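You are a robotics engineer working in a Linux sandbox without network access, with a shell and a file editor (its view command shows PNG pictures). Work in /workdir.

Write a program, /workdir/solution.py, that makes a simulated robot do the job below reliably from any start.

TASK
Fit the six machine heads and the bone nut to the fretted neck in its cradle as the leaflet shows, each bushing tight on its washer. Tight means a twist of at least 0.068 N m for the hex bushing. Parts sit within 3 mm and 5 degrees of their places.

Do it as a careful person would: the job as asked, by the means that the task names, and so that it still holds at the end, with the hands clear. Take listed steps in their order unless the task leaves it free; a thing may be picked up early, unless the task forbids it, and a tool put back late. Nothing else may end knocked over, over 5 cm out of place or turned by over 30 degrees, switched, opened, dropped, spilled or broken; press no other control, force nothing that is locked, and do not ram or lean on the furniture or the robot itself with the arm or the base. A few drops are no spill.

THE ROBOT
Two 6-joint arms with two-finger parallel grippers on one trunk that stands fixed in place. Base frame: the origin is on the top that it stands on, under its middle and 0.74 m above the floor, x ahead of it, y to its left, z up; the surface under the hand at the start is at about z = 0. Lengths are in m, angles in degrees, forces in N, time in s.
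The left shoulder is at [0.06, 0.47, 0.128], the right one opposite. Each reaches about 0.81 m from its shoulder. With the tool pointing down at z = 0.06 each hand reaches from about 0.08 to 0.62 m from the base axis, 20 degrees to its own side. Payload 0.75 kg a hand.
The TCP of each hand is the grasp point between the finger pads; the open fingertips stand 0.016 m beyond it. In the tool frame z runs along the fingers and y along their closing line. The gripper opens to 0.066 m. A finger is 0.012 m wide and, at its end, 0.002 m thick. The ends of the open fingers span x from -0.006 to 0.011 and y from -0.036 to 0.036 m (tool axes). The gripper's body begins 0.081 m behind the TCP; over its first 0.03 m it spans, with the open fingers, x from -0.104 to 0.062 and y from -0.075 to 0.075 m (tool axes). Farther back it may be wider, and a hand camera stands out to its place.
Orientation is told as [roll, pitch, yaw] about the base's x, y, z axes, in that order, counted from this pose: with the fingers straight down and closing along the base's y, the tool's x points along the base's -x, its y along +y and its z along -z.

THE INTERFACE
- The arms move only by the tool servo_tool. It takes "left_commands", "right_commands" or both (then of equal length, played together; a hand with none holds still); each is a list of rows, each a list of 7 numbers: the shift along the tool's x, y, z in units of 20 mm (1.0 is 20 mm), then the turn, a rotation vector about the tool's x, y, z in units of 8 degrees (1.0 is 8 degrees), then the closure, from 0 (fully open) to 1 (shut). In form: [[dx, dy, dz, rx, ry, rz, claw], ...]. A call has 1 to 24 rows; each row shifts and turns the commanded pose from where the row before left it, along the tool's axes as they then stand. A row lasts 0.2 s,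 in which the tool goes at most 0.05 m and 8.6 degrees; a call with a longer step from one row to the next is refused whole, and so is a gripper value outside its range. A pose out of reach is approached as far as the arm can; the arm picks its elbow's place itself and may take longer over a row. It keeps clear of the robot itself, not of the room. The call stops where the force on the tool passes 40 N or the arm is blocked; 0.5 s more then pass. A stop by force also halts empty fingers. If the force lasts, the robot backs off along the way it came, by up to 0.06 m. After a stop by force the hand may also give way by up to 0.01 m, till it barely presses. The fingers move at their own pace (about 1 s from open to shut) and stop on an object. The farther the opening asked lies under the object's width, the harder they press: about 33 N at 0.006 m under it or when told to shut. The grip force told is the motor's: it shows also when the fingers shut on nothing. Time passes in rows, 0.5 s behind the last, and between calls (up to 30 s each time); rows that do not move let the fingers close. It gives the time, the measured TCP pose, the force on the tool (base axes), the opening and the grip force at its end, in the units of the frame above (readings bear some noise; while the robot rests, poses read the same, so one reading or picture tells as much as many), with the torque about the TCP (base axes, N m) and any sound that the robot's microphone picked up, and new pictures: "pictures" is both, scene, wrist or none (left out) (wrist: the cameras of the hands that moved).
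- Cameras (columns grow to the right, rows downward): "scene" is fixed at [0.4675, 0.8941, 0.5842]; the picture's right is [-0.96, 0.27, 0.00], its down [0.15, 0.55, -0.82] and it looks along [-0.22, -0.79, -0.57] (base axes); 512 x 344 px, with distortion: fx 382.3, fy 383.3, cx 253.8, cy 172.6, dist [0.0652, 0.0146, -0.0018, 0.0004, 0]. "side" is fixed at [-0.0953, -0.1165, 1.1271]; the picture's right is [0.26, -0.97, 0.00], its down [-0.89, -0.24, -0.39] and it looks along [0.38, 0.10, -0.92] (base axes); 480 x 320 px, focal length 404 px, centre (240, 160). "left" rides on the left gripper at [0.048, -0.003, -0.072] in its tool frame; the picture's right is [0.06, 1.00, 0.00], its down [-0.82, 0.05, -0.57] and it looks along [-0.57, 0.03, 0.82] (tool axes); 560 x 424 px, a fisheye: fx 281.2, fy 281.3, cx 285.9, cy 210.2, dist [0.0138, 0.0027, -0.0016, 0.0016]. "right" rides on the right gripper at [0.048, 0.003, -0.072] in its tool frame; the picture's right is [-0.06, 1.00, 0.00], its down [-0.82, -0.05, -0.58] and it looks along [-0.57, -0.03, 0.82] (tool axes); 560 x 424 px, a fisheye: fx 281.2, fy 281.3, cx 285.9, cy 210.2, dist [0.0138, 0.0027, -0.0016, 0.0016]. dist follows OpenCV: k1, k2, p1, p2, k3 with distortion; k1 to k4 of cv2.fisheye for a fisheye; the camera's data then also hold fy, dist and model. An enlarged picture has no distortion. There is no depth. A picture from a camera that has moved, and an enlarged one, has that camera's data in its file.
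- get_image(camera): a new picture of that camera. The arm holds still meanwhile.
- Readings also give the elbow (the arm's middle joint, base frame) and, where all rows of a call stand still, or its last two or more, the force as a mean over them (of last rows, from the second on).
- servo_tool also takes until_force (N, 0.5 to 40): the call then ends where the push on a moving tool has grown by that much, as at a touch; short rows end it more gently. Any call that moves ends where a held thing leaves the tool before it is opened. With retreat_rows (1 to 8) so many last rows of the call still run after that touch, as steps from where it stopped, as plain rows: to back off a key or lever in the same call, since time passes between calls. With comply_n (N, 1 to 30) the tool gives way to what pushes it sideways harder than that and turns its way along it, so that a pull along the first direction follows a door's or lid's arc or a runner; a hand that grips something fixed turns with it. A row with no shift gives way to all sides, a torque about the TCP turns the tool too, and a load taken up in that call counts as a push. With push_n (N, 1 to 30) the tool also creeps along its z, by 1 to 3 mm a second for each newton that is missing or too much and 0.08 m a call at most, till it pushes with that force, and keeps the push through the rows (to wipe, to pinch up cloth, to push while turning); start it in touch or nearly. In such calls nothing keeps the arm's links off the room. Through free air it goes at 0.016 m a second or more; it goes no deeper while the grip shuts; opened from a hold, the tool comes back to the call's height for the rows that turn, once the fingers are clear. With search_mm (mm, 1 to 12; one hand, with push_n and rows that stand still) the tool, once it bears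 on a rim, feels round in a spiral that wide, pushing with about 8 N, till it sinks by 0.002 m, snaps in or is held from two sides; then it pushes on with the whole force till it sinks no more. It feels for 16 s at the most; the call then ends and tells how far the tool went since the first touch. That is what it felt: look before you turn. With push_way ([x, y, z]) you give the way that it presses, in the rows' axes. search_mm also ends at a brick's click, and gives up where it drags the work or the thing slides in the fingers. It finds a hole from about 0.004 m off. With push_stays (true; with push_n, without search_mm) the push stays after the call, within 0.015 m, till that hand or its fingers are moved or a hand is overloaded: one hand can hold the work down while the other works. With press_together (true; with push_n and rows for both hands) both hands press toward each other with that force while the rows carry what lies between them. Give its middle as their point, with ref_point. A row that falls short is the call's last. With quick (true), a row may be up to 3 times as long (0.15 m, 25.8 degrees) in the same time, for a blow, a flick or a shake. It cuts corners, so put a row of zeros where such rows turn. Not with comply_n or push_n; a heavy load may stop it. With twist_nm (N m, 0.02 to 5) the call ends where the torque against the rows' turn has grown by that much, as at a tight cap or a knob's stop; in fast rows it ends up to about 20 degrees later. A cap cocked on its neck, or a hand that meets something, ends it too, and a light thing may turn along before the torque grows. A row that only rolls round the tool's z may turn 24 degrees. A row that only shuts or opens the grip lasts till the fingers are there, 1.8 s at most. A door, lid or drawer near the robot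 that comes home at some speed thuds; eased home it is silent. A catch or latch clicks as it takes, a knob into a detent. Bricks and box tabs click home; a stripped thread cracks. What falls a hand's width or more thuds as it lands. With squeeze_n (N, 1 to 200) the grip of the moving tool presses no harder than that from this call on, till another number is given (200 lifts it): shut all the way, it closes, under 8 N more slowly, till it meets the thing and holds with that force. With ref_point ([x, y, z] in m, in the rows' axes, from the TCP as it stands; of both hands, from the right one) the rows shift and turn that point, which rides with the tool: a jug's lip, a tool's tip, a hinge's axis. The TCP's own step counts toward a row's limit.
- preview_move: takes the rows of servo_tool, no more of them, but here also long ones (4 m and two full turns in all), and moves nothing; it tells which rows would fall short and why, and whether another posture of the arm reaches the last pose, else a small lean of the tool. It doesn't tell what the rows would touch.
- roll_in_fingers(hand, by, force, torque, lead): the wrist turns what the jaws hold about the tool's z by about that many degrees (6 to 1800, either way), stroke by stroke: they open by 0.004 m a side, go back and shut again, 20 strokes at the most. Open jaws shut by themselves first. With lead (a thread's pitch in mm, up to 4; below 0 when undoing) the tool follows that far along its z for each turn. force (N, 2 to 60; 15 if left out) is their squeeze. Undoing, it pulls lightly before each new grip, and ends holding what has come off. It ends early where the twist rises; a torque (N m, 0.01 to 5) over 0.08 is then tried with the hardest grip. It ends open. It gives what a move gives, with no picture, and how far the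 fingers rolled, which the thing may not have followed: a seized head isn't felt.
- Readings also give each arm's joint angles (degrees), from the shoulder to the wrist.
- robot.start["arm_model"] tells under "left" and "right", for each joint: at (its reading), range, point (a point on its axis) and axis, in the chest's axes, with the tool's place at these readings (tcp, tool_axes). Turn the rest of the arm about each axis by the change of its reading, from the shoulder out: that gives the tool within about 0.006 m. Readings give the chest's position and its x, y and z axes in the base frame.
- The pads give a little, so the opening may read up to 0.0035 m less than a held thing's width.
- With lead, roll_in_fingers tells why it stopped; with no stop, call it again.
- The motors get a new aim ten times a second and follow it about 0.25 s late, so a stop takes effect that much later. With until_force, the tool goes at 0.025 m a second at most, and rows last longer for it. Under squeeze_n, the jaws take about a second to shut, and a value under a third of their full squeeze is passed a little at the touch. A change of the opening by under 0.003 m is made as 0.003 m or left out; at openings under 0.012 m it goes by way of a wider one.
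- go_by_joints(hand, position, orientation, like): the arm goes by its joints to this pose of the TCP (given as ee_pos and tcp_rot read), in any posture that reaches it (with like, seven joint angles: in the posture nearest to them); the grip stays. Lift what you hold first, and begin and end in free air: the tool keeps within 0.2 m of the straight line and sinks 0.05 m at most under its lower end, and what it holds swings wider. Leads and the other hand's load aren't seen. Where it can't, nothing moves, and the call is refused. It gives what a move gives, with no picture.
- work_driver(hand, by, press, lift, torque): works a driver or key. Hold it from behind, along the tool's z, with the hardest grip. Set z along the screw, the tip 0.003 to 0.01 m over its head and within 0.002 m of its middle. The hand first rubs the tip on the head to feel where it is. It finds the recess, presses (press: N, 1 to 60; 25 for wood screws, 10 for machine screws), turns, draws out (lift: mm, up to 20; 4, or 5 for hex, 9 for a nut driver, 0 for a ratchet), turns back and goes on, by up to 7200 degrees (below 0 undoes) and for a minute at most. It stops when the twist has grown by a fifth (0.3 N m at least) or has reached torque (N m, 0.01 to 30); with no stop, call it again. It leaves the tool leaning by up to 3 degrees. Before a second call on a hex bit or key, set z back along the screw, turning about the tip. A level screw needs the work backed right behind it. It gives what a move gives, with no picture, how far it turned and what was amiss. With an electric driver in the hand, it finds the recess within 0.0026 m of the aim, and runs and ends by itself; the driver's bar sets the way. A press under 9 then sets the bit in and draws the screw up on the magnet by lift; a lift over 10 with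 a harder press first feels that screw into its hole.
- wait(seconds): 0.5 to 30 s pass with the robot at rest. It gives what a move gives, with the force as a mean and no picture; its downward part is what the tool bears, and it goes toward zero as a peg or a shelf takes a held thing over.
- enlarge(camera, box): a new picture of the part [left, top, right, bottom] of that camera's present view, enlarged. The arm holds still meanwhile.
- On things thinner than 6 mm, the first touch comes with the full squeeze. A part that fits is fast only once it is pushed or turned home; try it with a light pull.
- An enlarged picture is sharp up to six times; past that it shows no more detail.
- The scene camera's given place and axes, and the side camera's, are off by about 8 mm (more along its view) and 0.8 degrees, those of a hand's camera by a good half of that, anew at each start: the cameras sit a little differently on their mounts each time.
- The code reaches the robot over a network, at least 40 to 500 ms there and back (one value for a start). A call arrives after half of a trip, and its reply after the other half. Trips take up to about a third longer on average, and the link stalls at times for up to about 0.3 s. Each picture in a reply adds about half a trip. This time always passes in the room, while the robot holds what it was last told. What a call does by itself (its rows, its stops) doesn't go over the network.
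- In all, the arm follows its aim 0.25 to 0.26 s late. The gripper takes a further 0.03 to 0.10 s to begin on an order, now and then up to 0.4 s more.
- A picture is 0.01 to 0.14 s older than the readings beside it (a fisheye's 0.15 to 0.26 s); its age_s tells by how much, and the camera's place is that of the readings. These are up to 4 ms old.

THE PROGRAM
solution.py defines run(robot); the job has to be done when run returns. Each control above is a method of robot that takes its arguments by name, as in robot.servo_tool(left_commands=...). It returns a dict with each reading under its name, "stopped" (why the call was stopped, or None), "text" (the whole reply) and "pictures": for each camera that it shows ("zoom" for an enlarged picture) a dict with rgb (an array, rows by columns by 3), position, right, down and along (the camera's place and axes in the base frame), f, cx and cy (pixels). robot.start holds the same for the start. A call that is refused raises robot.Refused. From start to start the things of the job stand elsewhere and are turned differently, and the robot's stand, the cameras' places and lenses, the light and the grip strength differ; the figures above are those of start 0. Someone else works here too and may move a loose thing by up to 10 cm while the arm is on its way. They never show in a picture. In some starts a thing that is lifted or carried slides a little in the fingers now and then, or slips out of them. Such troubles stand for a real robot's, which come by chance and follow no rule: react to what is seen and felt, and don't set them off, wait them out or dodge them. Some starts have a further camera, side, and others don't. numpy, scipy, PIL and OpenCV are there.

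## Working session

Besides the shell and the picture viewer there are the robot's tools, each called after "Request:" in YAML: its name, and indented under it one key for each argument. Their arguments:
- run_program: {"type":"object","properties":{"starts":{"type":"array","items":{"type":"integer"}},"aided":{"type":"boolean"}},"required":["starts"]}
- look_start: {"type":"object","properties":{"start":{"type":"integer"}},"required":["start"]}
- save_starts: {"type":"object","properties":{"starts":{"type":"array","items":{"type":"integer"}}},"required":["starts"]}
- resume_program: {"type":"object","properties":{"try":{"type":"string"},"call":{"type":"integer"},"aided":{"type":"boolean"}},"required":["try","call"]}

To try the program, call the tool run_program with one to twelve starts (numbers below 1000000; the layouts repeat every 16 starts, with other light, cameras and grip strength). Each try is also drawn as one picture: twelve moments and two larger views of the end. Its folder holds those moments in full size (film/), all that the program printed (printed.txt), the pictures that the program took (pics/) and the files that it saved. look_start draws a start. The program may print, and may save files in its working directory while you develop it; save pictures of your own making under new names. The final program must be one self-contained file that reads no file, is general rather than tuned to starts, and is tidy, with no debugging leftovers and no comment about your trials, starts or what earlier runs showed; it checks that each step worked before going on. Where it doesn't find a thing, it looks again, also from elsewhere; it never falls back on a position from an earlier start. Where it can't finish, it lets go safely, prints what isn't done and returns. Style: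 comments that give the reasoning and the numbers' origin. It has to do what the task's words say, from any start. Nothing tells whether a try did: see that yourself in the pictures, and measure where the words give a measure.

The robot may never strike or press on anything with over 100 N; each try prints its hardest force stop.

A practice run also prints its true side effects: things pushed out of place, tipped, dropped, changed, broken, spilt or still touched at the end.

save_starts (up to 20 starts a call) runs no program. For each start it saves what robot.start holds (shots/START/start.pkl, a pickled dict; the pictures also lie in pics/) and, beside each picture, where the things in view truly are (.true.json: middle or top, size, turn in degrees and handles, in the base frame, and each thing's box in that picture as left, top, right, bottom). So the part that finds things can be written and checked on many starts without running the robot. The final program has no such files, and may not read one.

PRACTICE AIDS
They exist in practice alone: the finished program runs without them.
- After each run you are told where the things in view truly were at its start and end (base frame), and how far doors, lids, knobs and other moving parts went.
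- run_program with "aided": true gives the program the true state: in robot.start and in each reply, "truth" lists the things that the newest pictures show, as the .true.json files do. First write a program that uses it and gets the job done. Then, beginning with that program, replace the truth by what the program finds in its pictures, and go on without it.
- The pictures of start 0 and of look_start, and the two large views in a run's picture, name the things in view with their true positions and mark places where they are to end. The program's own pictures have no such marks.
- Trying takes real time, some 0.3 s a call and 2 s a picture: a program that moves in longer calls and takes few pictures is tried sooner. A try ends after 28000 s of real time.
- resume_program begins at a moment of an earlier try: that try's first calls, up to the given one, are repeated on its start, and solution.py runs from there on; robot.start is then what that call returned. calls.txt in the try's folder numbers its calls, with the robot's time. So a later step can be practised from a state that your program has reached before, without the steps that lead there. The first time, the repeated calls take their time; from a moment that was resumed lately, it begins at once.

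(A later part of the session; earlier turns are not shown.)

```bash
cd /workdir; cat dev/j_job.py dev/y_note.py; cat tmp/full.py tmp/few.py mk.sh from.sh tmp/from.py
```

```text
# ---------------------------------------------------------------- the job

POCKET_DEPTH = 5.0
NECK_SEAT = pose(Z * (11 - POCKET_DEPTH))  # the headstock lies on the 11 mm housings
POST_TOP = 29.0  # over the neck's back, as are the following heights
WASHER_TOP = HEADSTOCK_TOP + 1.5
BUSHING_START = 21.7  # the hex's underside when the thread, of 1 mm pitch, just meets the head's
NECK = Kind("neck", 1, Shape(neck_solids()) + neck_shape(), None, (0, 0, 0), (0, -260, 14), [
    Grip((0, y, 23), side * X, -Z, 11, 46.5, abs(y + 268) / 15) for y in (-268, -280, -250) for side in (-1, 1)])
POST_TOPS = sum((Shape().stack([circle(radius, height, post) for radius, height in (
    (3, 16), (3, 21.9), (2.25, 24), (3, 26), (3, 27.6), (2, POST_TOP))], drawn=[5]) for post in POSTS), Shape())
SCREWING = np.array([2.0, 0, TIP])  # near the wrist's axis, yet so far onto the pads that they span a flat of the hex


def is_tight(twists):
    """The torque reads with a spread of 0.03 N m, so the mean of three readings has to reach twice the 0.068 N m asked."""
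    return len(twists) >= 3 and np.mean(twists[-3:]) > 0.14


class Job(Hands):
    def survey(self):
        self.calibrate()
        self.bench.find_wall(*self.find_large(["neck", "strip", "leaflet"], 5))
        self.bench.parts += [Part(WASHER, self.bench.frames["strip"] @ pose(peg)) for peg in PEGS]
        self.find_parts(LOOSE)

    def attempt(self, step, *arguments):
        for _ in range(4):
            try:
                return step(*arguments)
            except Mishap as mishap:
                note("MISHAP", mishap)
                reason = mishap
                self.recover()
        raise Failed(reason)

    def loose(self, kind):
        """A part of this kind that is still to be fitted."""
        if self.held:
            return self.held
        if self.bench.lacks(kind):
            self.find_parts([kind], self.last_seen)
        for part in self.bench.parts:
            if part.kind is kind and not part.fitted:
                return part
        raise Failed("a %s is not in sight" % kind.name)

    def see_large(self, arm, name, spot=(0, 0, 0), radius=70, slack=(3, 3, 3, 0.7, 0.7, 0.7), shape=None, without=()):
        frame = self.bench.frames[name]
        found = self.see(arm, shape or Bench.SHAPES[name], frame, slack, apply(frame, spot), radius, [name, *without], hunt=8)
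        if found.share < 0.6:
            raise Mishap("the %s is not where it was" % name)
        return found.frame

    def see_nest(self, arm):
        return self.see_large(arm, "nest")

    def see_neck(self, arm, spot, radius=65, shape=Bench.SHAPES["neck"] + POST_TOPS, slack=(3, 3, 3, 0.7, 0.7, 0.7)):
        """The pose of the neck on the heads, whose posts stand within 0.3 mm of the middle of its holes."""
        return self.see_large(arm, "neck", spot, radius, slack, shape, [part for part in self.bench.parts if part.kind is HEAD])

    def insert(self, arm, see_work, seat, foot, depth, wide, enough):
        """Lowers the held part into a seat on the work, whose rim its foot meets depth mm before it is home.

        The hand lands up to 1 mm off by chance, so a part that stays on the rim is lifted and tried again.
        """
        for attempt in range(6):
            self.see_held(arm)
            goal = see_work(arm) @ seat
            if not np.isfinite(self.fitness([shifted(goal, Z * 1.5)])[0]):
                raise Mishap("a %s has shifted in the fingers" % self.held.kind.name)
            tool, point = goal @ self.hold, apply(inverse(self.hold), foot)
            self.descend(arm, arm.over(tool, point, depth), point, wide, 1.3, 2.7)
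            if self.sink(arm, point, apply(goal, foot), depth) > enough:
                return goal
            self.rise(arm, 14)
        raise Mishap("a %s does not go into its place" % self.held.kind.name)

    def fetch(self, part, work, seats, height):
        """Takes a part and holds it that high over the one of the seats on the work that suits the arms best."""
        frame = self.bench.frames[work]
        arm, goal = self.bring(part, [frame @ seat for seat in seats])
        self.travel(arm, shifted(goal @ self.hold, Z * height))
        return arm, inverse(frame) @ goal

    def press(self, spot, force):
        """Presses on a spot of the neck with shut fingers, and tells which arm did it."""
        planner = self.planner()
        tools = [self.bench.frames["neck"] @ pose(spot, tool_axes(yaw, lean)) @ pose([-PAD, 0, -TIP])
                 for yaw in (0, 90, 180, 270) for lean in (0, 15, 30)]
        arm, tool = min(itertools.product(self.arms, tools), key=lambda way: planner.cost(way[0], shifted(way[1], Z * 5), 0) + way[1][2, 2])
        self.travel(arm, shifted(tool, Z * HOVER), 20)
        tool = self.see_neck(arm, spot, shape=Bench.SHAPES["neck"], slack=(3, 3, 5, 0.7, 0.7, 0.7)) @ inverse(self.bench.frames["neck"]) @ tool
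        arm.set_opening(0)
        self.descend(arm, shifted(tool, Z * 3), np.array([PAD, 0, TIP]), 0.7, 1.2)
        self.check(arm, arm.push(force))
        note("pressed", apply(arm.tool, [PAD, 0, TIP]) - apply(tool, [PAD, 0, TIP]), arm.force)
        self.rise(arm)
        arm.set_opening(OPEN)
        return arm

    def fit_head(self, post):
        part = self.loose(HEAD)
        arm, seat = self.fetch(part, "nest", [pose(post - Z * POCKET_DEPTH, turn(Z, 0 if post[0] > 0 else 180))], POCKET_DEPTH + 14)
        goal = self.insert(arm, self.see_nest, seat, (0, 0, 0), POCKET_DEPTH, 0.4, 2.5)
        self.release(arm)
        part.frame = goal
        self.see_part(arm, part, (2, 2, 2, 5, 5, 5), 4)
        off = inverse(self.see_nest(arm) @ seat) @ part.frame
        note("SEATED head", off[:3, 3], np.degrees(turn_vector(off[:3, :3])))
        if np.linalg.norm(off[:2, 3]) > 2.5 or off[2, 3] > 3.2 or gap(off, pose())[1] > 7:
            raise Mishap("a machine head does not sit in its pocket")
        part.frame, part.fitted = self.bench.frames["nest"] @ seat, True

    def fit_neck(self):
        """The right hand carries the neck by its middle, and the left camera guides its holes onto the posts."""
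        frames, watcher, arm = self.bench.frames, self.left, self.right
        planner, goal = self.planner("neck"), frames["nest"] @ NECK_SEAT
        grip = NECK.grips[np.argmin((planner.costs(NECK, frames["neck"]) + planner.costs(NECK, goal))[1])]
        self.travel(watcher, watcher.viewpoint(apply(goal, [0, 0, 30]), 230, -75, 15, 15), OPEN)
        self.travel(arm, shifted(frames["neck"] @ grip.hold, Z * 40), grip.gape + 4, alone=False)
        goal = self.see_nest(watcher) @ NECK_SEAT
        lying = self.see_large(watcher, "neck", (0, -10, 14), 95)
        neck = Part(NECK, self.see_large(arm, "neck", grip.spot, 50, (3, 3, 3, 0.5, 0.5, 1)))
        self.close_on(arm, neck, grip)
        drift = lying @ inverse(neck.frame)  # from the right arm's reckoning to the left camera's

        def watch():
            frames["neck"] = drift @ arm.tool @ inverse(self.hold)
            frames["neck"] = self.see_large(watcher, "neck", (0, -10, 14), 95, (6, 6, 10, 2, 2, 2))
            self.hold = inverse(frames["neck"]) @ drift @ arm.tool
            off = inverse(goal) @ frames["neck"]
            note("neck off", off[:3, 3], np.degrees(turn_vector(off[:3, :3])), arm.force)
            return np.linalg.norm(apply(off, POSTS)[:, :2] - np.array(POSTS)[:, :2], axis=1).max(), gap(off, pose())[1]

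        def move(frame, height):
            self.check(arm, arm.follow([inverse(drift) @ shifted(frame, Z * height) @ self.hold], step=12))
            return watch()

        for frame, height in ((lying, 25), (lying, 80), (goal, 50), (goal, 42)):
            move(frame, height)
        for tries in range(8):
            miss, angle = move(goal, 35 + 3 * (tries % 2))
            if miss > 1.3:
                self.check(arm, arm.settle(inverse(self.hold)[:3, 3], apply(inverse(drift) @ goal, Z * 34), 0.7, 2, tries=4))
                miss, angle = watch()
            if miss < 1.3 + 0.1 * tries and angle < 1 + 0.1 * tries:
                break
        else:
            raise Mishap("the neck's holes do not come over the posts")
        for height in (28, 20, 12, 5, -1):
            if move(goal, height)[0] > 1.3 and height > 10:
                self.check(arm, arm.settle(inverse(self.hold)[:3, 3], apply(inverse(drift) @ goal, Z * height), 0.8, 4, tries=2))
        self.release(arm)
        frames["neck"] = goal

    def seat_neck(self):
        """The holes are only 0.3 mm wider than the heads' collars, so the neck may hang on them till it is pressed."""
        arm = self.press((0, 20, HEADSTOCK_TOP), 10)
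        self.travel(arm, arm.viewpoint(apply(self.bench.frames["neck"], Z * HEADSTOCK_TOP), 170, -60, 25, 20))
        neck, posts = (self.see_neck(arm, Z * HEADSTOCK_TOP, shape=shape, slack=(3, 3, 5, 0.7, 0.7, 0.7)) for shape in (Bench.SHAPES["neck"], POST_TOPS))
        off = inverse(posts) @ neck
        note("SEATED neck", off[:3, 3], np.degrees(turn_vector(off[:3, :3])), "from nest", (inverse(self.bench.frames["neck"]) @ neck)[:3, 3])
        if off[2, 3] > 2:
            raise Mishap("the neck does not lie on the heads")

    def see_on_post(self, arm, part, post, heights, play):
        """Sets the pose of a part that sits on a post at about one of the heights; gives its pose on the neck, if it shows."""
        neck = self.see_neck(arm, post + Z * HEADSTOCK_TOP)
        view = arm.look(apply(neck, post + Z * (np.mean(heights) + 1)), 14)
        screens = arm.screens() + (POST_TOPS + Shape(neck_solids()[:1])).moved(neck).solids * (part.kind is BUSHING) + POST_TOPS.moved(neck).solids
        found = max((fit([view], part.kind.shape, neck @ pose(post + Z * height, turn(Z, yaw)), (play, play, 1, 2, 2, 15), [screens])
                     for height in heights for yaw in ((0, 20, 40) if part.kind is BUSHING else (0,))), key=lambda one: one.share)
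        off = inverse(neck) @ found.frame
        note("ON POST", part.kind.name, found.share, off[:3, 3] - post, np.degrees(turn_vector(off[:3, :3])), view=view, items=[(part.kind.shape, found.frame)], screens=screens)
        if found.share < 0.6:
            raise Mishap("a %s does not show on its post" % part.kind.name)
        part.frame = found.frame
        return off

    def put_over_post(self, part, post, height, foot, step):
        """Threads a part onto a post, down to a height at which the fingers still clear the headstock, and lets it slide on."""
        depth = POST_TOP - height - foot
        arm, seat = self.fetch(part, "neck", [pose(post + Z * height, turn(Z, yaw)) for yaw in range(0, 360, step)], depth + 12)
        self.insert(arm, lambda arm: self.see_neck(arm, post + Z * HEADSTOCK_TOP), seat, (0, 0, foot), depth, 0.4, 4.0)
        self.release(arm)
        return arm

    def fit_washer(self, post):
        part = self.loose(WASHER)
        arm = self.put_over_post(part, post, HEADSTOCK_TOP + 4.5, 0, 30)
        self.see_on_post(arm, part, post, [HEADSTOCK_TOP], 1.0)
        part.fitted = True

    def fit_bushing(self, post):
        part = self.loose(BUSHING)
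        arm = self.put_over_post(part, post, 27, -8.45, 15)
        self.see_on_post(arm, part, post, [BUSHING_START, BUSHING_START + 2], 0.3)
        part.fitted = True
        return part

    def run_down(self, arm, part, height):
        """Screws a bushing on in strokes of the wrist, and tells whether it came tight."""
        seat, flats = part.frame[:3, 3] - Z * (height - WASHER_TOP), heading(part.frame[:3, 0])
        for stroke in range(int((height - WASHER_TOP) * 360 / 300) + 3):
            back = wrap(heading(arm.tool[:3, 0]) - flats, 60)
            self.check(arm, arm.roll(back - 60 * np.floor((arm.joints[5] + back - LOWEST[5]) / 60)))
            tips = seat + Z * max(1.2, height - WASHER_TOP - 1.5)
            if stroke:
                self.check(arm, arm.settle(SCREWING, tips, 0.8, 0.6, tries=5))
            else:
                self.descend(arm, shifted(arm.tool, tips - apply(arm.tool, SCREWING)), SCREWING, 0.8, 0.6)
            arm.set_opening(0)
            before, twists, at = arm.joints[5], [], apply(arm.tool, SCREWING) - tips
            stop = arm.roll(HIGHEST[5] - before, twist_nm=0.06)
            note("stroke", arm.joints[5] - before, arm.opening, arm.twist(), arm.force, at, apply(arm.tool, SCREWING) - tips)
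            while stop and "torque" in stop and len(twists) < 14 and arm.joints[5] < HIGHEST[5] and not is_tight(twists):
                self.check(arm, arm.roll(3))
                twists.append(arm.twist())
                note("  twist", twists[-1], arm.opening)
            height, flats, gripped = height - (arm.joints[5] - before) / 360, heading(arm.tool[:3, 0]), 8 < arm.opening < 10.2
            arm.set_opening(22)
            if is_tight(twists) or not gripped:
                break
        self.rise(arm, 14)
        return is_tight(twists)

    def tighten(self, part, post):
        arm, tight = self.left, False
        axes = self.bench.frames["neck"][:3, :3] @ tool_axes(heading(part.frame[:3, 3] - arm.shoulder))
        for _ in range(5):
            self.travel(arm, pose(part.frame[:3, 3] + Z * (TIP + 16), axes), 22, [part])
            height = self.see_on_post(arm, part, post, np.arange(WASHER_TOP, 29, 2), 0.3)[2, 3]
            if tight and height < WASHER_TOP + 1:
                return
            tight = self.run_down(arm, part, height)
        raise Mishap("a bushing does not come tight")

    def fit_nut(self):
        part, depth = self.loose(NUT), FRETBOARD_TOP - SLOT[2]
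        arm, seat = self.fetch(part, "neck", [pose(SLOT, turn(Z, yaw)) for yaw in (0, 180)], depth + 12)
        goal = self.insert(arm, lambda arm: self.see_neck(arm, SLOT, 45), seat, (0, 0, 0), depth, 0.3, 2.0)
        self.release(arm)
        part.frame = goal
        self.see_part(arm, part, (2, 2, 2, 5, 5, 5), 4)
        off = inverse(self.see_neck(arm, SLOT, 45) @ seat) @ part.frame
        note("SEATED nut", off[:3, 3], np.degrees(turn_vector(off[:3, :3])))
        part.fitted = True
        arm = self.press(SLOT + Z * 10, 10)
        self.see_part(arm, part, (2, 2, 2, 5, 5, 5), 4)
        off = inverse(self.see_neck(arm, SLOT, 45) @ seat) @ part.frame
        note("SEATED nut", off[:3, 3], np.degrees(turn_vector(off[:3, :3])))

    def assemble(self, done=0):
        if done < 1:
            self.survey()
            checkpoint(self, "survey")
        if done < 2:
            for post in POSTS:
                self.attempt(self.fit_head, post)
            checkpoint(self, "heads")
        if done < 3:
            self.attempt(self.fit_neck)
            self.attempt(self.seat_neck)
            checkpoint(self, "neck")
        if done < 4:
            for post in POSTS[:DEV.get('few', 6)]:
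                self.attempt(self.fit_washer, post)
            checkpoint(self, "washers")
        if done < 5:
            for post in POSTS[:DEV.get('few', 6)]:
                self.attempt(self.tighten, self.attempt(self.fit_bushing, post), post)
            checkpoint(self, "bushings")
        self.attempt(self.fit_nut)
        for arm in self.arms:
            self.travel(arm, PARKED[arm.side], OPEN, alone=False)
        print("done")


import pickle, time
np.set_printoptions(precision=2, suppress=True, linewidth=200)
DEV = {"n": 0, "calls": 0, "t": 0.0}


def note(*words, view=None, items=(), screens=()):
    words = " ".join("%.2f" % w if isinstance(w, (float, np.floating)) else str(w) for w in words)
    tag = ""
    if view is not None:
        DEV["n"] += 1
        tag = " #%d" % DEV["n"]
        im = view.rgb.copy()
        for k, (shape, frame) in enumerate(items):
            for p in Trace(view, shape, frame, screens, 6.0).pixels:
                cv2.circle(im, tuple(np.round(p * 16).astype(int).tolist()), 12, [(255, 0, 0), (0, 80, 255), (255, 0, 255)][k % 3], -1, cv2.LINE_AA, 4)
        cv2.imwrite("n%03d.jpg" % DEV["n"], im[:, :, ::-1])
        with open("views.pkl", "ab") as f:
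            pickle.dump((DEV["n"], {**view.__dict__, "rgb": cv2.imencode(".jpg", view.rgb, [1, 97])[1], "blurred": {}, "sloped": {}}, [frame for _, frame in items], [(s.low, s.high) for s in screens]), f)
    with open("log.txt", "a") as f:
        f.write("[%d %.0f] %s%s\n" % (DEV["calls"], DEV["t"], words, tag))


class Counted:
    def __init__(self, robot):
        self.robot = robot

    def __getattr__(self, name):
        thing = getattr(self.robot, name)
        if name in ("start", "Refused"):
            return thing

        def call(**k):
            DEV["calls"] += 1
            reply = thing(**k)
            DEV["t"] = reply.get("t", DEV["t"])
            with open("replies.pkl", "ab") as f:
                pickle.dump((DEV["calls"], name, k, {a: b for a, b in reply.items() if a not in ("pictures", "text")}, [(a.aim, a.sides) for a in DEV.get("arms", [])]), f)
            if reply.get("truth"):
                DEV["truth"] = reply["truth"]
            if reply.get("stopped"):
                note("STOPPED", name, reply["stopped"])
            for line in reply["text"].split("\n"):
                if "sound" in line.lower() or "hear" in line.lower():
                    note("SOUND", line[:200])
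            return reply
        return call


def checkpoint(job, name):
    arms = [{k: v for k, v in arm.__dict__.items() if k not in ("robot", "reply", "lens")} for arm in job.arms]
    for arm, d in zip(job.arms, arms):
        d["lens"] = {**arm.lens.__dict__, "rgb": None, "blurred": {}, "sloped": {}}
    parts = [{**p.__dict__, "kind": p.kind.name} for p in job.bench.parts]
    extra = {k: v for k, v in job.__dict__.items() if k not in ("robot", "bench", "left", "right", "arms", "held", "grip", "holder", "stop")}
    pickle.dump((arms, job.bench.frames, parts, extra), open("cp_%s.pkl" % name, "wb"))
    note("CHECKPOINT", name)


def restore(robot, data):
    arms, frames, parts, extra = pickle.loads(data)
    job = Job.__new__(Job)
    job.robot, job.bench, job.held, job.arms = robot, Bench(), None, []
    job.holder = job.last_seen = job.stop = None
    job.__dict__.update(extra)
    for d in arms:
        arm = Arm.__new__(Arm)
        arm.__dict__.update(d)
        arm.robot, arm.lens = robot, View.__new__(View)
        arm.lens.__dict__.update(d["lens"])
        job.arms.append(arm)
        before = arm.joints
        arm.note(robot.start)
        if np.abs(before - arm.joints).max() > 1:
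            arm.aim, arm.sides, arm.claw = arm.joints.copy(), np.zeros(6), max(0.0, 1 - arm.opening / OPEN)
    job.left, job.right = job.arms
    job.bench.frames = frames
    kinds = {k.name: k for k in (HEAD, BUSHING, NUT, WASHER)}
    for d in parts:
        part = Part(None, None)
        part.__dict__.update({**d, "kind": kinds[d["kind"]]})
        job.bench.parts.append(part)
    return job


def run(robot):
    job = Job(Counted(robot)); DEV['arms'] = job.arms
    try:
        job.assemble()
    except (Failed, Mishap) as e: note('FAILED', e); print(e)


def run(robot):
    job = Job(Counted(robot)); DEV['arms'] = job.arms; DEV['few'] = 1
    try:
        job.assemble()
    except (Failed, Mishap) as e: note('FAILED', e); print(e)
#!/bin/bash
cd /workdir; cat dev/[a-y]_*.py $1 > solution.py; python3 -c "import ast;ast.parse(open('solution.py').read())"
#!/bin/bash
# from.sh RUN CHECKPOINT
cd /workdir; case $2 in survey) n=1;; heads) n=2;; neck) n=3;; washers) n=4;; bushings) n=5;; esac
sed "s/DONE/$n/" tmp/from.py > tmp/_from.py; ./res.sh $1 $2 tmp/_from.py


def run(robot):
    job = restore(Counted(robot), CP); DEV['arms'] = job.arms
    if job.bench.lacks(WASHER) == 6: job.bench.parts += [Part(WASHER, job.bench.frames["strip"] @ pose(peg)) for peg in PEGS]
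    try:
        job.assemble(DONE)
    except (Failed, Mishap) as e: note('FAILED', e); print(e)
```

View /workdir/start0/pics/000_scene.png

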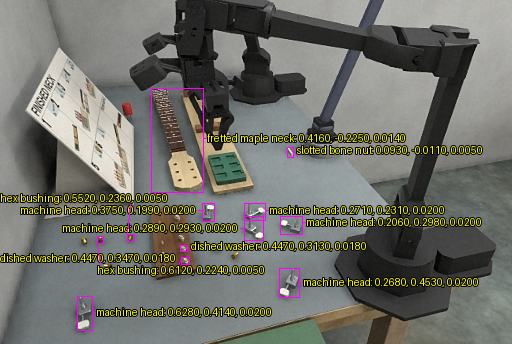

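```bash
cd /workdir; cat dev/dbg.py dev/sumry.py dev/show.py dev/mont.py res.sh tmp/plan.py; ls runs | tail -12; ls runs/026_start2 | head -30; cat runs/026_start2/log.txt | cut -c1-220 | sed -n 60,130p
```

```text
import sys, pickle, glob, time
sys.path.insert(0,'/workdir/dev')
from mont import mont
import numpy as np
np.set_printoptions(precision=2, suppress=True, linewidth=170)
for _f in sorted(glob.glob('/workdir/dev/[a-y]_*.py')): exec(compile(open(_f).read(), _f, 'exec'))
def draw(view, items, screens=(), zoom=1, im=None):
    im = cv2.resize(view.rgb, None, fx=zoom, fy=zoom, interpolation=cv2.INTER_CUBIC) if im is None else im
    for k,(shape, frame) in enumerate(items):
        t = Trace(view, shape, frame, screens, 5.0/zoom)
        for p in t.pixels: cv2.circle(im, tuple(np.round(((p+0.5)*zoom-0.5)*16).astype(int)), 10, [(255,0,0),(0,80,255),(255,0,255)][k%3], -1, cv2.LINE_AA, 4)
    return im
def rectify(view, frame, x0, x1, y0, y1, z, res=8, grid=10):
    xs=np.arange(x0,x1,1/res); ys=np.arange(y1,y0,-1/res)
    P=np.stack([*np.meshgrid(xs,ys),np.full((len(ys),len(xs)),float(z))],-1)
    px=view.project(apply(frame,P)).astype(np.float32)
    im=cv2.remap(view.rgb,px[...,0],px[...,1],cv2.INTER_CUBIC)
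    if grid:
        for x in np.arange(np.ceil(x0/grid)*grid,x1,grid):
            for y in np.arange(np.ceil(y0/grid)*grid,y1,grid): cv2.circle(im,(int(round((x-x0)*res)),int(round((y1-y)*res))),1,(255,0,0),-1)
            cv2.putText(im,'%g'%x,(int((x-x0)*res)-8,12),0,0.4,(255,255,0))
        for y in np.arange(np.ceil(y0/grid)*grid,y1,grid): cv2.putText(im,'%g'%y,(0,int((y1-y)*res)+4),0,0.4,(255,255,0))
    return im
def measure(views, frames, make, g, free, screens=None, rounds=(6,4,3,3), verbose=True):
    """joint fit of geometry g (dict) and one pose per view"""
    from scipy.optimize import least_squares
    g=dict(g); frames=list(frames); screens=screens or [[]]*len(views)
    for w in rounds:
        sh=make(g); rows=[]; rhs=[]; nv=len(views)
        for k,(v,f) in enumerate(zip(views,frames)):
            t=Trace(v,sh,f,screens[k],4.0); t.search(max(6,1.5*w)); m,wt=t.misses(f,0.37*w)
            wt=np.sqrt(wt)
            eye=apply(inverse(f),v.frame[:3,3])
            def pairs(s): return np.vstack(s.lines+[np.stack([so.low,so.high],1) for so in s.solids])
            pa=pairs(sh); d=pa[:,1]-pa[:,0]; u=np.clip(np.einsum('nmk,mk->nm',t.points[:,None]-pa[None,:,0],d)/((d*d).sum(1)+1e-12),0,1)
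            idx=np.argmin(np.linalg.norm(pa[None,:,0]+u[...,None]*d[None]-t.points[:,None],axis=2),1); u=u[np.arange(len(idx)),idx][:,None]
            R=t.rates(f,f[:3,3]); J=np.zeros((len(m),len(free)+6*nv)); J[:,len(free)+6*k:len(free)+6*k+6]=R
            for j,n in enumerate(free):
                pb=pairs(make({**g,n:g[n]+0.01}))-pa
                J[:,j]=np.sum(((pb[idx,0]*(1-u)+pb[idx,1]*u)@f[:3,:3].T)*R[:,:3],1)/0.01
            rows.append(J*wt[:,None]); rhs.append(m*wt)
        J=np.vstack(rows); r=np.concatenate(rhs); H=J.T@J+np.diag([1.]*len(free)+[0.01,0.01,0.01,10,10,10]*nv)
        s=-np.linalg.solve(H,J.T@r); sd=np.sqrt(np.diag(np.linalg.inv(H)))
        for j,n in enumerate(free): g[n]+=s[j]
        for k in range(nv):
            d=s[len(free)+6*k:][:6]; frames[k]=pose(frames[k][:3,3]+d[:3],turn(d[3:])@frames[k][:3,:3])
    if verbose: print(' '.join('%s=%.2f(%.2f)'%(n,g[n],sd[j]) for j,n in enumerate(free)),'rms %.2f'%np.sqrt((r**2).mean()))
    return g,frames
def unpack(d):
    v=View.__new__(View); v.__dict__.update(d); v.blurred={}; v.sloped={}; return v
def loadviews(run):
    V={}
    with open(glob.glob('/workdir/runs/'+run)[0]+'/views.pkl','rb') as f:
        while True:
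            try: n,d,fr,sc=pickle.load(f)
            except EOFError: return V
            d['rgb']=cv2.imdecode(d['rgb'],1); V[n]=(unpack(d),fr,[Solid(*s) for s in sc])
def replies(run):
    out=[]
    with open(glob.glob('/workdir/runs/'+run)[0]+'/replies.pkl','rb') as f:
        while True:
            try: out.append(pickle.load(f))
            except EOFError: return out
def offline(run,name,call=None,rrun=None):
    class Fake: pass
    r=Fake(); R=[x for x in replies(rrun or run) if 'left_ee_pos' in x[3] and (call is None or x[0]<=call)]; r.start=R[-1][3]
    global note
    note=lambda *a,**k: print(*a)
    return restore(r,open(glob.glob('/workdir/runs/'+run)[0]+'/cp_%s.pkl'%name,'rb').read())
import sys,glob,re
keys=('MISHAP','FAILED','LOST','STOPPED','SOUND','CHECKPOINT')
for d in sorted(glob.glob('/workdir/runs/%s*'%sys.argv[1]),key=lambda d:int(d.split('start')[1])):
    L=open(d+'/log.txt').read().split('\n')[:-1]
    print('==',d.split('/')[-1],'end',L[-1].split(']')[0],'sinks',sum(' sink ' in l for l in L),'takes',sum(' gripped ' in l for l in L))
    for l in L:
        if any(k in l for k in keys[:-1]) and 'torque grew' not in l: print('   ',l[:150])
import sys; sys.path.insert(0,'/workdir/dev')
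from mont import mont
import cv2,glob
d=glob.glob('/workdir/runs/'+sys.argv[1])[0]; n=[int(a) for a in sys.argv[2:]]
cols=min(len(n),4 if len(n)>6 else 3)
mont([cv2.imread(f'{d}/n{k:03d}.jpg') for k in n],cols=cols,labels=n,rgb=False,size=0.7 if cols==4 else 0.9)
import cv2, numpy as np
def mont(ims, out='/workdir/tmp/a.png', cols=3, size=None, labels=None, rgb=True):
    ims=[np.ascontiguousarray(i[:,:,::-1] if rgb else i) for i in ims]
    h=max(i.shape[0] for i in ims); w=max(i.shape[1] for i in ims)
    rows=(len(ims)+cols-1)//cols; o=np.zeros((rows*h,cols*w,3),np.uint8)
    for k,i in enumerate(ims):
        if labels: i=i.copy(); cv2.putText(i,str(labels[k]),(4,22),0,0.7,(0,255,255),2)
        o[k//cols*h:k//cols*h+i.shape[0],k%cols*w:k%cols*w+i.shape[1]]=i
    if size: o=cv2.resize(o,None,fx=size,fy=size,interpolation=cv2.INTER_AREA)
    cv2.imwrite(out,o)
#!/bin/bash
# res.sh RUN CHECKPOINT exp.py : solution.py with the checkpoint embedded as CP
cd /workdir; python3 -c "
import base64,sys
print('\nimport base64\nCP=base64.b64decode(%r)'%base64.b64encode(open('runs/$1/cp_$2.pkl','rb').read()))" > tmp/_cp.py
cat dev/[a-y]_*.py tmp/_cp.py $3 > solution.py; python3 -c "import ast;ast.parse(open('solution.py').read())"; grep "CHECKPOINT $2" runs/$1/log.txt
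exec(open('/workdir/dev/dbg.py').read())
def note(*a,**k): print('  ',*[round(x,2) if isinstance(x,float) else x for x in a])
print([(k.name,len(k.grips),len(k.rests)) for k in (HEAD,BUSHING,NUT,WASHER)],len(hand_points(20)))
class Rb: pass
for s in (0,1,4,7,9):
    r=Rb(); r.start=pickle.load(open(f'shots/{s}/start.pkl','rb')); job=Job(r)
    fr,parts,_=pickle.load(open(f'runs/011_start{s}/bench.pkl','rb')); K={k.name:k for k in LOOSE}
    job.bench.frames=fr; job.bench.parts=[Part(K[n],f) for n,f in parts]; print(s,fr['nest'][:3,3])
    t0=time.time()
    for p,post in zip([p for p in job.bench.parts if p.kind is HEAD],POSTS):
        g=fr['nest']@pose(post-Z*5.4,turn(Z,0 if post[0]>0 else 180)); arm,grip,goal=job.planner(p).move(p,[g]); 
        pl=job.planner(p); w=pl.way(arm,shifted(p.frame@grip.hold,Z*25),hand_points(14)); p.frame=g
    fr['neck']=fr['nest']@pose((0,0,5.6))
    for p,post in zip([p for p in job.bench.parts if p.kind is BUSHING],POSTS):
        G=[fr['neck']@pose(post+Z*21,turn(Z,a)) for a in range(0,360,15)]
        try: arm,grip,goal=job.planner(p).move(p,G); T=p.frame@grip.hold; print('      lean',np.degrees(np.arcsin(T[2,[0,1]])),'bite',3-2*grip.cost,'place',np.degrees(np.arcsin((goal@grip.hold)[2,[0,1]])),goal[:3,3])
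        except Mishap as e: print(e,p.frame[:3,3])
        p.frame=G[0]
    print(time.time()-t0)
025_start14
025_start15
025_start2
025_start3
025_start5
025_start6
026_start14
026_start15
026_start2
026_start3
026_start5
026_start6
calls.txt
cp_bushings.pkl
cp_heads.pkl
cp_neck.pkl
cp_survey.pkl
cp_washers.pkl
film
film.png
log.txt
n001.jpg
n002.jpg
n003.jpg
n004.jpg
n005.jpg
n006.jpg
n007.jpg
n008.jpg
n009.jpg
n010.jpg
n011.jpg
n012.jpg
n013.jpg
n014.jpg
n015.jpg
n016.jpg
n017.jpg
n018.jpg
n019.jpg
n020.jpg
n021.jpg
[95 145] descend [-1.6 -0.4  2.9] [2.  0.2 4.9] -> [ 0.74 -1.08  3.87] 0.92
[101 150] sink 5.00 [ 0.4 -0.3  6.7  0.   0.5] [-0.4  0.7  2.8  0.   0. ] [ 0.3 -0.3  1.1  1.3  2.8] [ 0.3 -0.3  1.1  3.   4.2] [ 0.4 -0.5  1.1  4.6 10. ] [ 0.4 -0.5  1.1  6.2  7.5]
[104 152] see 0.88 315 moved [-0.01 -0.31  3.55] [-0.23 -0.45 -0.13] sd [0.02 0.06 0.15] #48
[105 152] see 0.94 358 moved [ 0.17 -0.45 -0.41] [-0.14  0.22  0.11] sd [0.05 0.04 0.11] #49
[105 152] SEATED head [-0.37  0.23  2.99] [0.08 0.41 0.03]
[105 152] plan machine head [577.98 172.89   0.08] cost 0.51 direct 0.51 left grip 50
[107 158] see 0.92 330 moved [-0.46  0.57  0.02] [ 0.01  0.03 -0.15] sd [0.09 0.02 0.15] #50
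[114 164] descend [ 1.4 -0.1  8.8] [0.2 0.1 3.1] [0.2 0.1 3.1] -> [-0.14  0.76 -0.34] 0.47
[115 165] gripped 4.50 23.80
[117 166] see 0.85 196 moved [ 0.22 -0.02  1.01] [ 0.12 -0.05 -1.01] sd [0.13 0.05 0.28] #51
[117 166] in hand [-0.58 -0.35 -1.35] [-0.22  0.4  -0.71]
[119 170] see 0.93 195 moved [-0.04 -0.02  0.06] [-0.05 -0.02 -0.13] sd [0.13 0.06 0.26] #52
[119 170] in hand [-0.55 -0.34 -1.4 ] [-0.31  0.41 -0.82]
[120 170] see 0.96 340 moved [ 0.15  0.02 -0.14] [ 0.02 -0.1   0.06] sd [0.05 0.1  0.16] #53
[130 180] descend [2.  0.6 6.1] [0.9 0.6 3.3] -> [ 0.31 -0.67  6.  ] 0.43
[135 184] sink 5.00 [ 1.  -0.9 11.7  0.   0.9] [ 1.  -1.4 11.4  0.   1.5] [ 1.  -1.2  7.8  0.   1.2] [ 0.5 -1.   5.7  0.9  3.9] [0.1 0.2 0.7 0.  3. ]
[138 187] see 0.90 301 moved [0.26 0.41 2.33] [ 0.08 -0.03  0.09] sd [0.08 0.04 0.14] #54
[139 187] see 0.96 328 moved [ 0.2   0.25 -0.41] [0.1  0.05 0.07] sd [0.05 0.1  0.15] #55
[139 187] SEATED head [0.22 0.19 2.7 ] [ 0.   -0.19  0.08]
[139 187] plan machine head [591.88 253.76  -0.52] cost 0.00 direct 0.00 left grip 70
[141 192] see 0.83 319 moved [-0.03  0.28  0.64] [-0.04 -0.19 -0.06] sd [0.02 0.07 0.17] #56
[149 200] descend [-1.8 -1.7 -1.7] [-2.8 -0.8 -2.7] [ 1.5 -1.3  3.9] -> [0.53 0.07 1.18] 0.32
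[150 202] gripped 4.20 24.00
[152 203] see 0.89 234 moved [ 0.26 -0.22  0.39] [ 0.08 -0.03 -0.46] sd [0.03 0.06 0.17] #57
[152 203] in hand [-0.06 -0.4   0.76] [-0.19  0.1  -0.35]
[155 210] see 0.93 236 moved [-0.02  0.13  0.11] [-0.05  0.55 -0.51] sd [0.04 0.05 0.16] #58
[155 210] in hand [-0.28 -0.4   0.78] [-0.63  0.41 -0.88]
[156 210] see 0.93 361 moved [-0.04 -0.06 -0.33] [-0.45  0.32 -0.03] sd [0.05 0.04 0.1 ] #59
[160 215] descend [-3.6  0.   0.4] -> [ 0.39 -0.02  1.18] 0.49
[162 216] sink 5.00 [0.3 0.2 2.7 0.  2.1] [0.  0.2 0.1 0.4 2.6]
[165 218] see 0.92 310 moved [-0.27  0.35  2.23] [ 0.22 -0.49 -0.47] sd [0.04 0.05 0.15] #60
[166 218] see 0.94 408 moved [-0.22 -0.23 -0.49] [-0.25  0.09  0.08] sd [0.05 0.04 0.1 ] #61
[166 218] SEATED head [-0.03 -0.5   2.58] [-0.02  0.25 -0.58]
[166 218] plan machine head [277.72 426.97   0.11] cost 0.15 direct 0.15 left grip 77
[168 222] see 0.93 344 moved [-2.33 -0.31 -1.89] [-0.29 -0.32 -0.01] sd [0.04 0.05 0.16] #62
[172 227] descend [-1.1 -3.6  7.9] [-1.6 -2.1  4.7] [-2.  -0.5  0.9] -> [ 0.25  0.43 -0.68] 2.41
[173 228] gripped 4.50 24.10
[175 229] see 0.80 268 moved [0.12 0.06 0.95] [-0.42  0.43 -0.11] sd [0.05 0.07 0.17] #63
[175 229] in hand [ 0.33  0.03 -1.48] [ 0.25 -0.69 -2.24]
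[177 234] see 0.89 265 moved [0.01 0.05 0.19] [-0.06 -0.04  0.12] sd [0.03 0.06 0.16] #64
[177 234] in hand [ 0.31  0.03 -1.66] [ 0.19 -0.74 -2.12]
[178 234] see 0.90 313 moved [-0.7  -0.05 -0.35] [ 0.36 -0.33 -0.1 ] sd [0.07 0.04 0.1 ] #65
[182 239] descend [1.  2.5 3.1] [0.4 0.1 6. ] -> [ 0.44 -0.39  5.46] 1.10
[186 242] sink 5.00 [-0.5  0.9  5.8  0.  -0.6] [-0.4  0.5  4.8  2.   1.3] [-0.5  0.5  1.5  1.8  0.9] [ 0.  -0.2  0.6  2.9  3.9]
[189 244] see 0.87 349 moved [-0.27  0.26  2.38] [-0.27  0.35  0.21] sd [0.02 0.05 0.15] #66
[190 244] see 0.92 363 moved [-0.57  0.   -0.1 ] [ 0.21 -0.18  0.09] sd [0.06 0.04 0.1 ] #67
[190 244] SEATED head [-0.52  0.02  2.26] [-0.12  0.2   0.02]
[190 244] plan machine head [214.66 187.27   0.17] cost 0.00 direct 0.00 left grip 63
[193 254] see 0.94 281 moved [-1.52  1.07 -1.91] [-0.15  0.17 -0.05] sd [0.07 0.03 0.21] #68
[200 260] descend [-1.1 -0.7  8.1] [ 0.3 -0.4  3.9] [-0.1  0.2  2.4] -> [-0.22  0.76 -0.3 ] 0.37
[201 261] gripped 4.50 24.40
[203 262] see 0.92 182 moved [-0.27 -0.12  1.18] [0.06 0.   0.13] sd [0.11 0.03 0.31] #69
[203 262] in hand [ 0.47  0.18 -1.46] [ 0.01 -0.34  0.05]
[205 266] see 0.95 183 moved [0.07 0.06 0.08] [ 0.05 -0.04  0.01] sd [0.07 0.09 0.29] #70
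[205 266] in hand [ 0.56  0.27 -1.55] [-0.01 -0.4   0.06]
[206 266] see 0.88 291 moved [-0.51  0.05  0.05] [-0.78  0.42 -0.14] sd [0.06 0.06 0.18] #71
[210 270] descend [-0.9  0.4  4.5] [-0.1 -1.1  7.5] -> [ 0.03 -0.33  2.6 ] 0.61
[213 272] sink 5.00 [-0.6  0.4  4.7  0.1  0.8] [0.2 0.2 3.8 2.2 2.3] [-0.3  0.4  0.5  1.9  3.9]
[216 275] see 0.91 275 moved [-0.57  0.05  2.35] [ 0.61 -0.57  0.02] sd [0.05 0.05 0.18] #72
[217 275] see 0.87 297 moved [-0.44 -0.02 -0.2 ] [-0.7   0.35 -0.07] sd [0.06 0.06 0.17] #73
[217 275] SEATED head [ 0.41 -0.32  2.67] [-0.53  0.5  -0.06]
[217 275] plan machine head [612.82 378.92  -0.01] cost 0.00 direct 0.00 left grip 14
[220 282] see 0.89 242 moved [-0.65  0.53 -0.6 ] [0.04 0.09 0.05] sd [0.04 0.08 0.25] #74
[229 291] descend [ 0.1 -6.5  7.6] [-1.5 -0.8  1.8] [ 0.7 -1.3  3. ] -> [-0.4  -0.26 -0.47] 1.31
[230 292] gripped 4.20 24.20
[232 293] see 0.83 157 moved [-0.06  0.18  0.81] [-0.17  0.44 -0.91] sd [0.07 0.12 0.43] #75
[232 293] in hand [-0.62  0.56 -1.26] [ 0.1   0.89 -1.34]
[234 298] see 0.96 156 moved [-0.01  0.04  0.14] [0.01 0.08 0.08] sd [0.08 0.12 0.41] #76
[234 298] in hand [-0.58  0.53 -1.42] [ 0.04  0.85 -1.26]
[235 298] see 0.87 248 moved [-0.43  0.2   0.06] [-1.18 -0.34  0.19] sd [0.07 0.05 0.2 ] #77
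[240 304] descend [-1.5 -3.5  6.9] [0.4 1.7 5.4] -> [ 0.   -0.52  1.22] 0.43
```

```bash
cd /workdir; cat runs/026_start2/log.txt | cut -c1-230 | sed -n 135,260p; grep -h "SEATED head" runs/02[56]_*/log.txt | cut -d']' -f2 | awk '{print $NF}' | sort -n | tr '\n' ' '
```

```text
[250 311] CHECKPOINT heads
[253 317] see 0.95 489 moved [ 0.12 -0.51 -0.85] [-0.15  0.07  0.02] sd [0.04 0.06 0.15] #80
[254 317] see 0.98 318 moved [ 0.6   0.21 -0.16] [-0.15 -0.09 -0.18] sd [0.21 0.18 0.35] #81
[255 317] see 0.86 142 moved [-2.03  2.74  1.73] [-0.06 -0.04 -0.32] sd [0.41 0.09 0.8 ] #82
[263 328] descend [-0.5  2.2  8.1] [-1.   0.3  4.1] [ 1.3 -0.   2.6] -> [ 0.5  -0.26  0.69] 0.76
[264 329] gripped 47.00 23.70
[266 330] see 0.99 348 moved [-0.72 -0.81 -2.23] [0.67 0.13 0.03] sd [0.22 0.19 0.34] #83
[266 330] neck off [108.42 -24.38 -17.92] [0.15 0.93 0.45] [  1.1   0.5 -10.2]
[268 332] see 0.99 475 moved [1.64 0.2  0.58] [-0.09 -0.28 -0.13] sd [0.2  0.17 0.23] #84
[268 332] neck off [111.07 -25.26  41.23] [-0.24  0.64  0.21] [  1.    0.3 -10.6]
[270 335] see 0.86 463 moved [2.18 2.21 4.99] [ 0.33 -0.45  0.21] sd [0.08 0.14 0.22] #85
[270 335] neck off [ 5.49  3.24 57.9 ] [ 0.56 -1.11  0.09] [ 6.8  5.5 -4.8]
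[272 336] see 0.99 415 moved [-2.91 -2.45 -0.12] [-0.47  0.08 -0.1 ] sd [0.06 0.12 0.21] #86
[272 336] neck off [-1.39 -1.98 45.59] [-0.12 -0.07 -0.36] [ 0.5 -0.1 -2.1]
[274 337] see 0.97 400 moved [-1.18  0.29 -0.12] [ 0.06  0.35 -0.26] sd [0.06 0.11 0.22] #87
[274 337] neck off [-1.92 -0.07 37.58] [ 0.15  0.1  -0.06] [ 1.2  0.2 -2.4]
[279 341] see 0.98 363 moved [ 0.93  0.05 -2.64] [ 0.08 -0.07  0.08] sd [0.06 0.12 0.24] #88
[279 341] neck off [-0.38 -0.36 28.42] [-0.22  0.52 -0.31] [ 4.1  3.9 -7.7]
[281 342] see 0.97 363 moved [ 0.1  -0.24 -0.13] [-0.05  0.2  -0.1 ] sd [0.06 0.12 0.23] #89
[281 342] neck off [-0.08  0.35 29.58] [-0.03 -0.    0.08] [ 5.5  6.3 -5.5]
[283 344] see 0.98 351 moved [-0.8  -0.02  2.76] [ 0.12 -0.14  0.19] sd [0.06 0.12 0.23] #90
[283 344] neck off [-0.69 -0.69 25.16] [ 0.27 -0.58  0.33] [-0.5 -0.5 -2.9]
[285 344] see 0.98 335 moved [-0.11  0.01 -0.59] [-0.15 -0.08  0.03] sd [0.06 0.12 0.25] #91
[285 344] neck off [ 1.18 -0.27 13.53] [-0.26 -0.11 -0.04] [ 1.   0.  -1.5]
[287 345] see 0.98 316 moved [0.08 0.08 0.05] [-0.    0.15 -0.06] sd [0.06 0.12 0.26] #92
[287 345] neck off [0.83 0.01 7.98] [-0.1  -0.09 -0.1 ] [ 0.1  1.1 -1.7]
[289 346] see 0.98 306 moved [-0.48 -0.15 -0.39] [0.35 0.12 0.08] sd [0.06 0.12 0.27] #93
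[289 346] neck off [-0.1  -0.48  1.58] [ 0.31 -0.   -0.02] [ 0.5  1.  -2.3]
[294 355] see 0.94 156 moved [-0.74  1.15 -0.03] [-0.19 -0.27  0.27] sd [0.1  0.07 0.13] #94
[298 359] descend [ 1.8 -0.1  8.7] [1.2 0.  5.6] [0.1 0.6 1. ] -> [0.13 0.58 0.97] 0.27
[299 361] pressed [0.59 0.43 1.38] [-0.7  1.  16.9]
[303 366] see 0.96 557 moved [-0.6   0.79 -0.06] [-0.12 -0.32  0.16] sd [0.06 0.09 0.11] #95
[304 366] see 0.92 125 moved [-0.27  0.75  0.31] [-0.05 -0.23  0.08] sd [0.13 0.2  0.21] #96
[304 366] SEATED neck [-0.32  0.02 -0.37] [-0.07 -0.09  0.08] from nest [-0.53  0.76 -0.06]
[304 366] CHECKPOINT neck
[304 366] plan washer [464.08 228.72  16.39] cost 0.01 direct 0.01 left grip 10
[306 369] see 0.91 301 moved [0.09 0.57 0.56] [-1.55 -1.65  0.55] sd [0.04 0.04 0.14] #97
[311 375] descend [-2.1 -1.9  4.6] [-0.6 -3.3  6.8] [-0.6 -0.9  5.4] -> [-0.54  0.3  -0.5 ] 0.94
[312 376] gripped 13.40 24.20
[314 378] see 0.87 324 moved [-0.25  0.72  0.45] [ 0.52 -0.25 -1.21] sd [0.04 0.04 0.11] #98
[314 378] in hand [-0.18 -0.25 -0.96] [ 1.13 -0.7  -1.73]
[316 382] see 0.60 269 moved [-1.04  0.2  -3.68] [  6.8  -10.44  -0.96] sd [0.1  0.01 0.19] #99
[316 382] MISHAP the washer does not show in the fingers
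[319 386] see 0.59 280 moved [-0.97  0.31 -3.31] [ 9.11 -8.93 -2.73] sd [0.09 0.01 0.17] #100
[319 386] MISHAP the washer does not show in the fingers
[322 389] see 0.56 295 moved [-0.75  0.49 -2.57] [11.52 -7.56  1.46] sd [0.09 0.01 0.17] #101
[322 389] MISHAP the washer does not show in the fingers
[325 392] see 0.82 324 moved [0.   0.01 0.03] [ 0.24  0.02 -0.34] sd [0.05 0.01 0.11] #102
[325 392] in hand [-0.17 -0.24 -0.99] [ 0.89 -0.68 -2.07]
[326 392] see 0.94 267 moved [0.02 0.26 0.44] [-0.38 -0.03  0.35] sd [0.05 0.06 0.12] #103
[331 398] descend [ 2.7 -0.3  2.2] -> [ 0.3  -0.33  5.41] 0.34
[336 402] sink 10.50 [-0.  -0.4 13.2  0.   2.2] [-0.6  0.4  7.4  0.  -0.1] [-0.3 -0.2  4.7  0.3  2.1] [-0.1 -0.   3.9  2.5  2.7] [-0.9  0.7 -0.1  1.4  1.1]
[339 404] see 0.94 282 moved [ 0.32 -0.28  2.04] [-0.47 -0.27  0.34] sd [0.05 0.06 0.11] #104
[340 404] ON POST washer 0.83 [-0.33  0.56 13.8 ] [ 0.52 -0.91  4.7 ] #105
[340 404] CHECKPOINT washers
[340 404] plan bushing [307.59 340.58   4.89] cost 1.50 direct 1.50 left grip 613
[343 415] see 0.95 252 moved [-1.68 -0.17 -0.57] [ 0.48 -0.11 -0.49] sd [0.02 0.1  0.09] #106
[348 420] descend [1.  0.8 8.2] [0.2 1.  4.9] [ 0.8 -1.4  2.6] -> [ 0.02 -0.45  0.48] 0.53
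[349 421] gripped 10.60 23.80
[351 423] see 0.96 218 moved [-0.23  0.13  0.81] [-0.08  0.07  0.44] sd [0.03 0.1  0.07] #107
[351 423] in hand [0.22 0.4  0.49] [ 0.42 -0.36  0.79]
[354 431] see 0.96 218 moved [-0.01 -0.01  0.04] [-0.01 -0.01  0.02] sd [0.05 0.03 0.11] #108
[354 431] in hand [0.23 0.41 0.45] [ 0.41 -0.37  0.81]
[355 431] see 0.94 283 moved [ 0.6  -0.37  1.94] [-0.23  0.4  -0.23] sd [0.07 0.07 0.13] #109
[360 437] descend [-1.1  0.4  0.4] [1.7 1.8 2. ] -> [-0.52  0.04  4.17] 1.11
[368 443] sink 10.45 [-0.4 -0.5 14.5  0.   1. ] [-0.2 -0.9 10.7  0.  -0.2] [-0.3 -0.5  8.7  1.   0.1] [-0.1 -0.3  5.8  1.   1.5] [-0.1  0.3  3.8  2.   0.7] [-0.2  0.3  2.1  3.3  2. ] [-0.3 -0.   0.9  4.7  3.4] [-0.4  0.5 -2.4  2.7
[371 446] see 0.94 267 moved [ 0.65 -0.87  3.82] [-0.29  0.46 -0.08] sd [0.06 0.07 0.13] #110
[372 446] ON POST bushing 0.97 [-0.16  0.53 19.72] [ 1.07 -0.1   5.9 ] #111
[375 454] see 0.94 226 moved [-0.19  0.19  1.37] [0.1  0.36 0.18] sd [0.06 0.06 0.17] #112
[376 454] ON POST bushing 0.98 [ 0.27  0.42 21.67] [-0.06 -0.02 65.11] #113
[384 464] descend [-1.   1.1  2.6] [ 0.2 -0.7  6.3] [ 0.3 -0.2  5.8] -> [ 0.06 -0.13 -0.41] 0.42
[386 469] stroke 294.12 9.30 0.01 [ 0.4 -1.   0.9] [-0.05 -0.25 -0.2 ] [ 0.53 -2.    2.89]
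[394 482] stroke 299.45 9.30 -0.04 [ 1.8 -6.8 -0.6] [ 0.28  0.43 -0.11] [-0.36 -0.83  2.27]
[402 494] stroke 300.01 9.30 0.01 [-3.2  5.4  4. ] [-0.09 -0.46  0.12] [ 0.13 -1.08 -0.52]
[410 509] stroke 299.57 9.30 0.04 [-0.2  0.4  0.5] [-0.6  -0.78  0.36] [ 0.76 -1.4  -0.27]
[415 519] stroke 299.42 9.30 0.02 [ 0.8 -3.4  3.6] [0.55 0.65 0.03] [ 0.23 -0.75 -0.26]
[420 531] stroke 300.19 9.30 0.00 [  4.8 -10.7   0. ] [-0.23 -0.49  0.21] [ 0.68 -0.67  0.01]
[428 544] stroke 299.07 9.30 0.03 [-0.7 -0.2  1.2] [ 0.48 -0.18 -0.89] [ 0.62 -0.73 -0.91]
[437 557] stroke 299.88 9.30 0.00 [-2.5  1.6 -0.8] [-0.4  -0.12  0.02] [ 1.06 -1.01  0.03]
[441 568] stroke 300.07 9.30 -0.02 [ 0.5 -3.3  4.7] [0.28 0.34 0.29] [-0.23 -0.23 -0.32]
[445 575] STOPPED servo_tool stopped in row 5 (left hand): the torque grew by the amount asked; the commanded pose is now the measured one
[445 575] stroke 93.88 9.30 -0.06 [-3.5  6.9 -0.8] [ 0.17  0.12 -0.59] [-0.7   0.02 -0.63]
[446 575]   twist 0.09 9.30
[447 576]   twist 0.12 9.30
[448 577]   twist 0.17 9.30
[449 578]   twist 0.09 9.30
[450 578]   twist 0.15 9.30
[451 579]   twist 0.17 9.30
[452 580]   twist 0.17 9.60
[456 585] see 0.95 219 moved [-0.42  1.03  1.36] [0.32 0.34 0.26] sd [0.06 0.06 0.16] #114
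[457 585] ON POST bushing 0.91 [ 0.25 -0.08 16.1 ] [-0.78 -0.69 21.78] #115
[457 585] CHECKPOINT bushings
[457 585] plan nut [286.7  233.22  -1.5 ] cost 0.13 direct 0.13 left grip 3
[459 591] see 0.95 289 moved [-2.62  0.36  0.94] [-1.01 -0.77 -0.05] sd [0.09 0.01 0.2 ] #116
[467 600] descend [-0.1  0.3  6.9] [-0.5 -0.4  3.4] [ 0.1 -0.9  2.6] -> [ 0.83 -0.03 -0.2 ] 0.58
[468 600] gripped 3.80 24.00
[470 602] see 0.91 221 moved [-0.13 -0.23 -0.56] [0.42 1.36 0.29] sd [0.07 0.02 0.14] #117
[470 602] in hand [1.05 0.14 0.37] [-0.82  1.15 -0.09]
[472 605] see 0.96 220 moved [ 0.15 -0.    0.26] [ 0.1  -0.17  0.1 ] sd [0.07 0.02 0.14] #118
[472 605] in hand [0.89 0.13 0.1 ] [-0.92  0.98  0.01]
[473 605] see 0.98 151 moved [ 0.98 -0.67  0.07] [-0.31  0.42  0.17] sd [0.13 0.05 0.39] #119
[476 609] descend [2.  1.1 0.4] [1.4 1.4 2.7] -> [ 0.99 -1.11  8.04] 0.82
[481 613] sink 4.05 [ 1.  -1.  10.9  0.   2.1] [ 1.1 -0.2  8.1  0.  -1.6] [ 1.4 -1.2  7.5  0.   2.6] [ 0.9 -0.4  3.9  0.  -1.3] [ 1.  -0.3  0.5  0.  -2.6]
[484 615] see 0.79 262 moved [ 1.55 -0.34  1.64] [-0.99 -2.03  0.17] sd [0.11 0.03 0.25] #120
[485 615] see 0.91 199 moved [ 0.7  -1.28 -0.38] [0.92 1.18 0.03] sd [0.12 0.04 0.38] #121
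[485 615] SEATED nut [1.97 0.23 2.13] [-2.2  -2.81  0.29]
[487 619] see 0.98 450 moved [0.95 0.23 0.1 ] [ 0.23 -0.21  0.22] sd [0.1  0.11 0.2 ] #122
[493 626] descend [3.  1.7 8.3] [-1.8 -0.1  8.2] [-0.9 -2.3  6.9] -> [0.06 0.4  0.56] 0.37
[494 627] pressed [ 1.08 -1.45  1.14] [-0.6 -0.2 14.1]
[497 630] see 0.96 239 moved [-0.48  0.4  -1.58] [-0.76  1.12 -0.04] sd [0.02 0.07 0.09] #123
[498 630] see 0.97 379 moved [0.92 0.21 0.95] [-0.25 -0.15  0.07] sd [0.13 0.09 0.25] #124
[498 630] SEATED nut [ 1.21 -0.96 -0.83] [-1.8  -0.34  0.24]
0.34 0.45 0.58 0.6 0.76 0.76 0.78 0.79 0.84 0.9 0.92 0.93 1.07 1.16 1.17 1.22 1.25 1.26 1.28 1.31 1.35 1.41 1.5 1.52 1.56 1.59 1.81 1.82 1.87 2.01 2.26 2.58 2.67 2.7 2.99 3.08 
```

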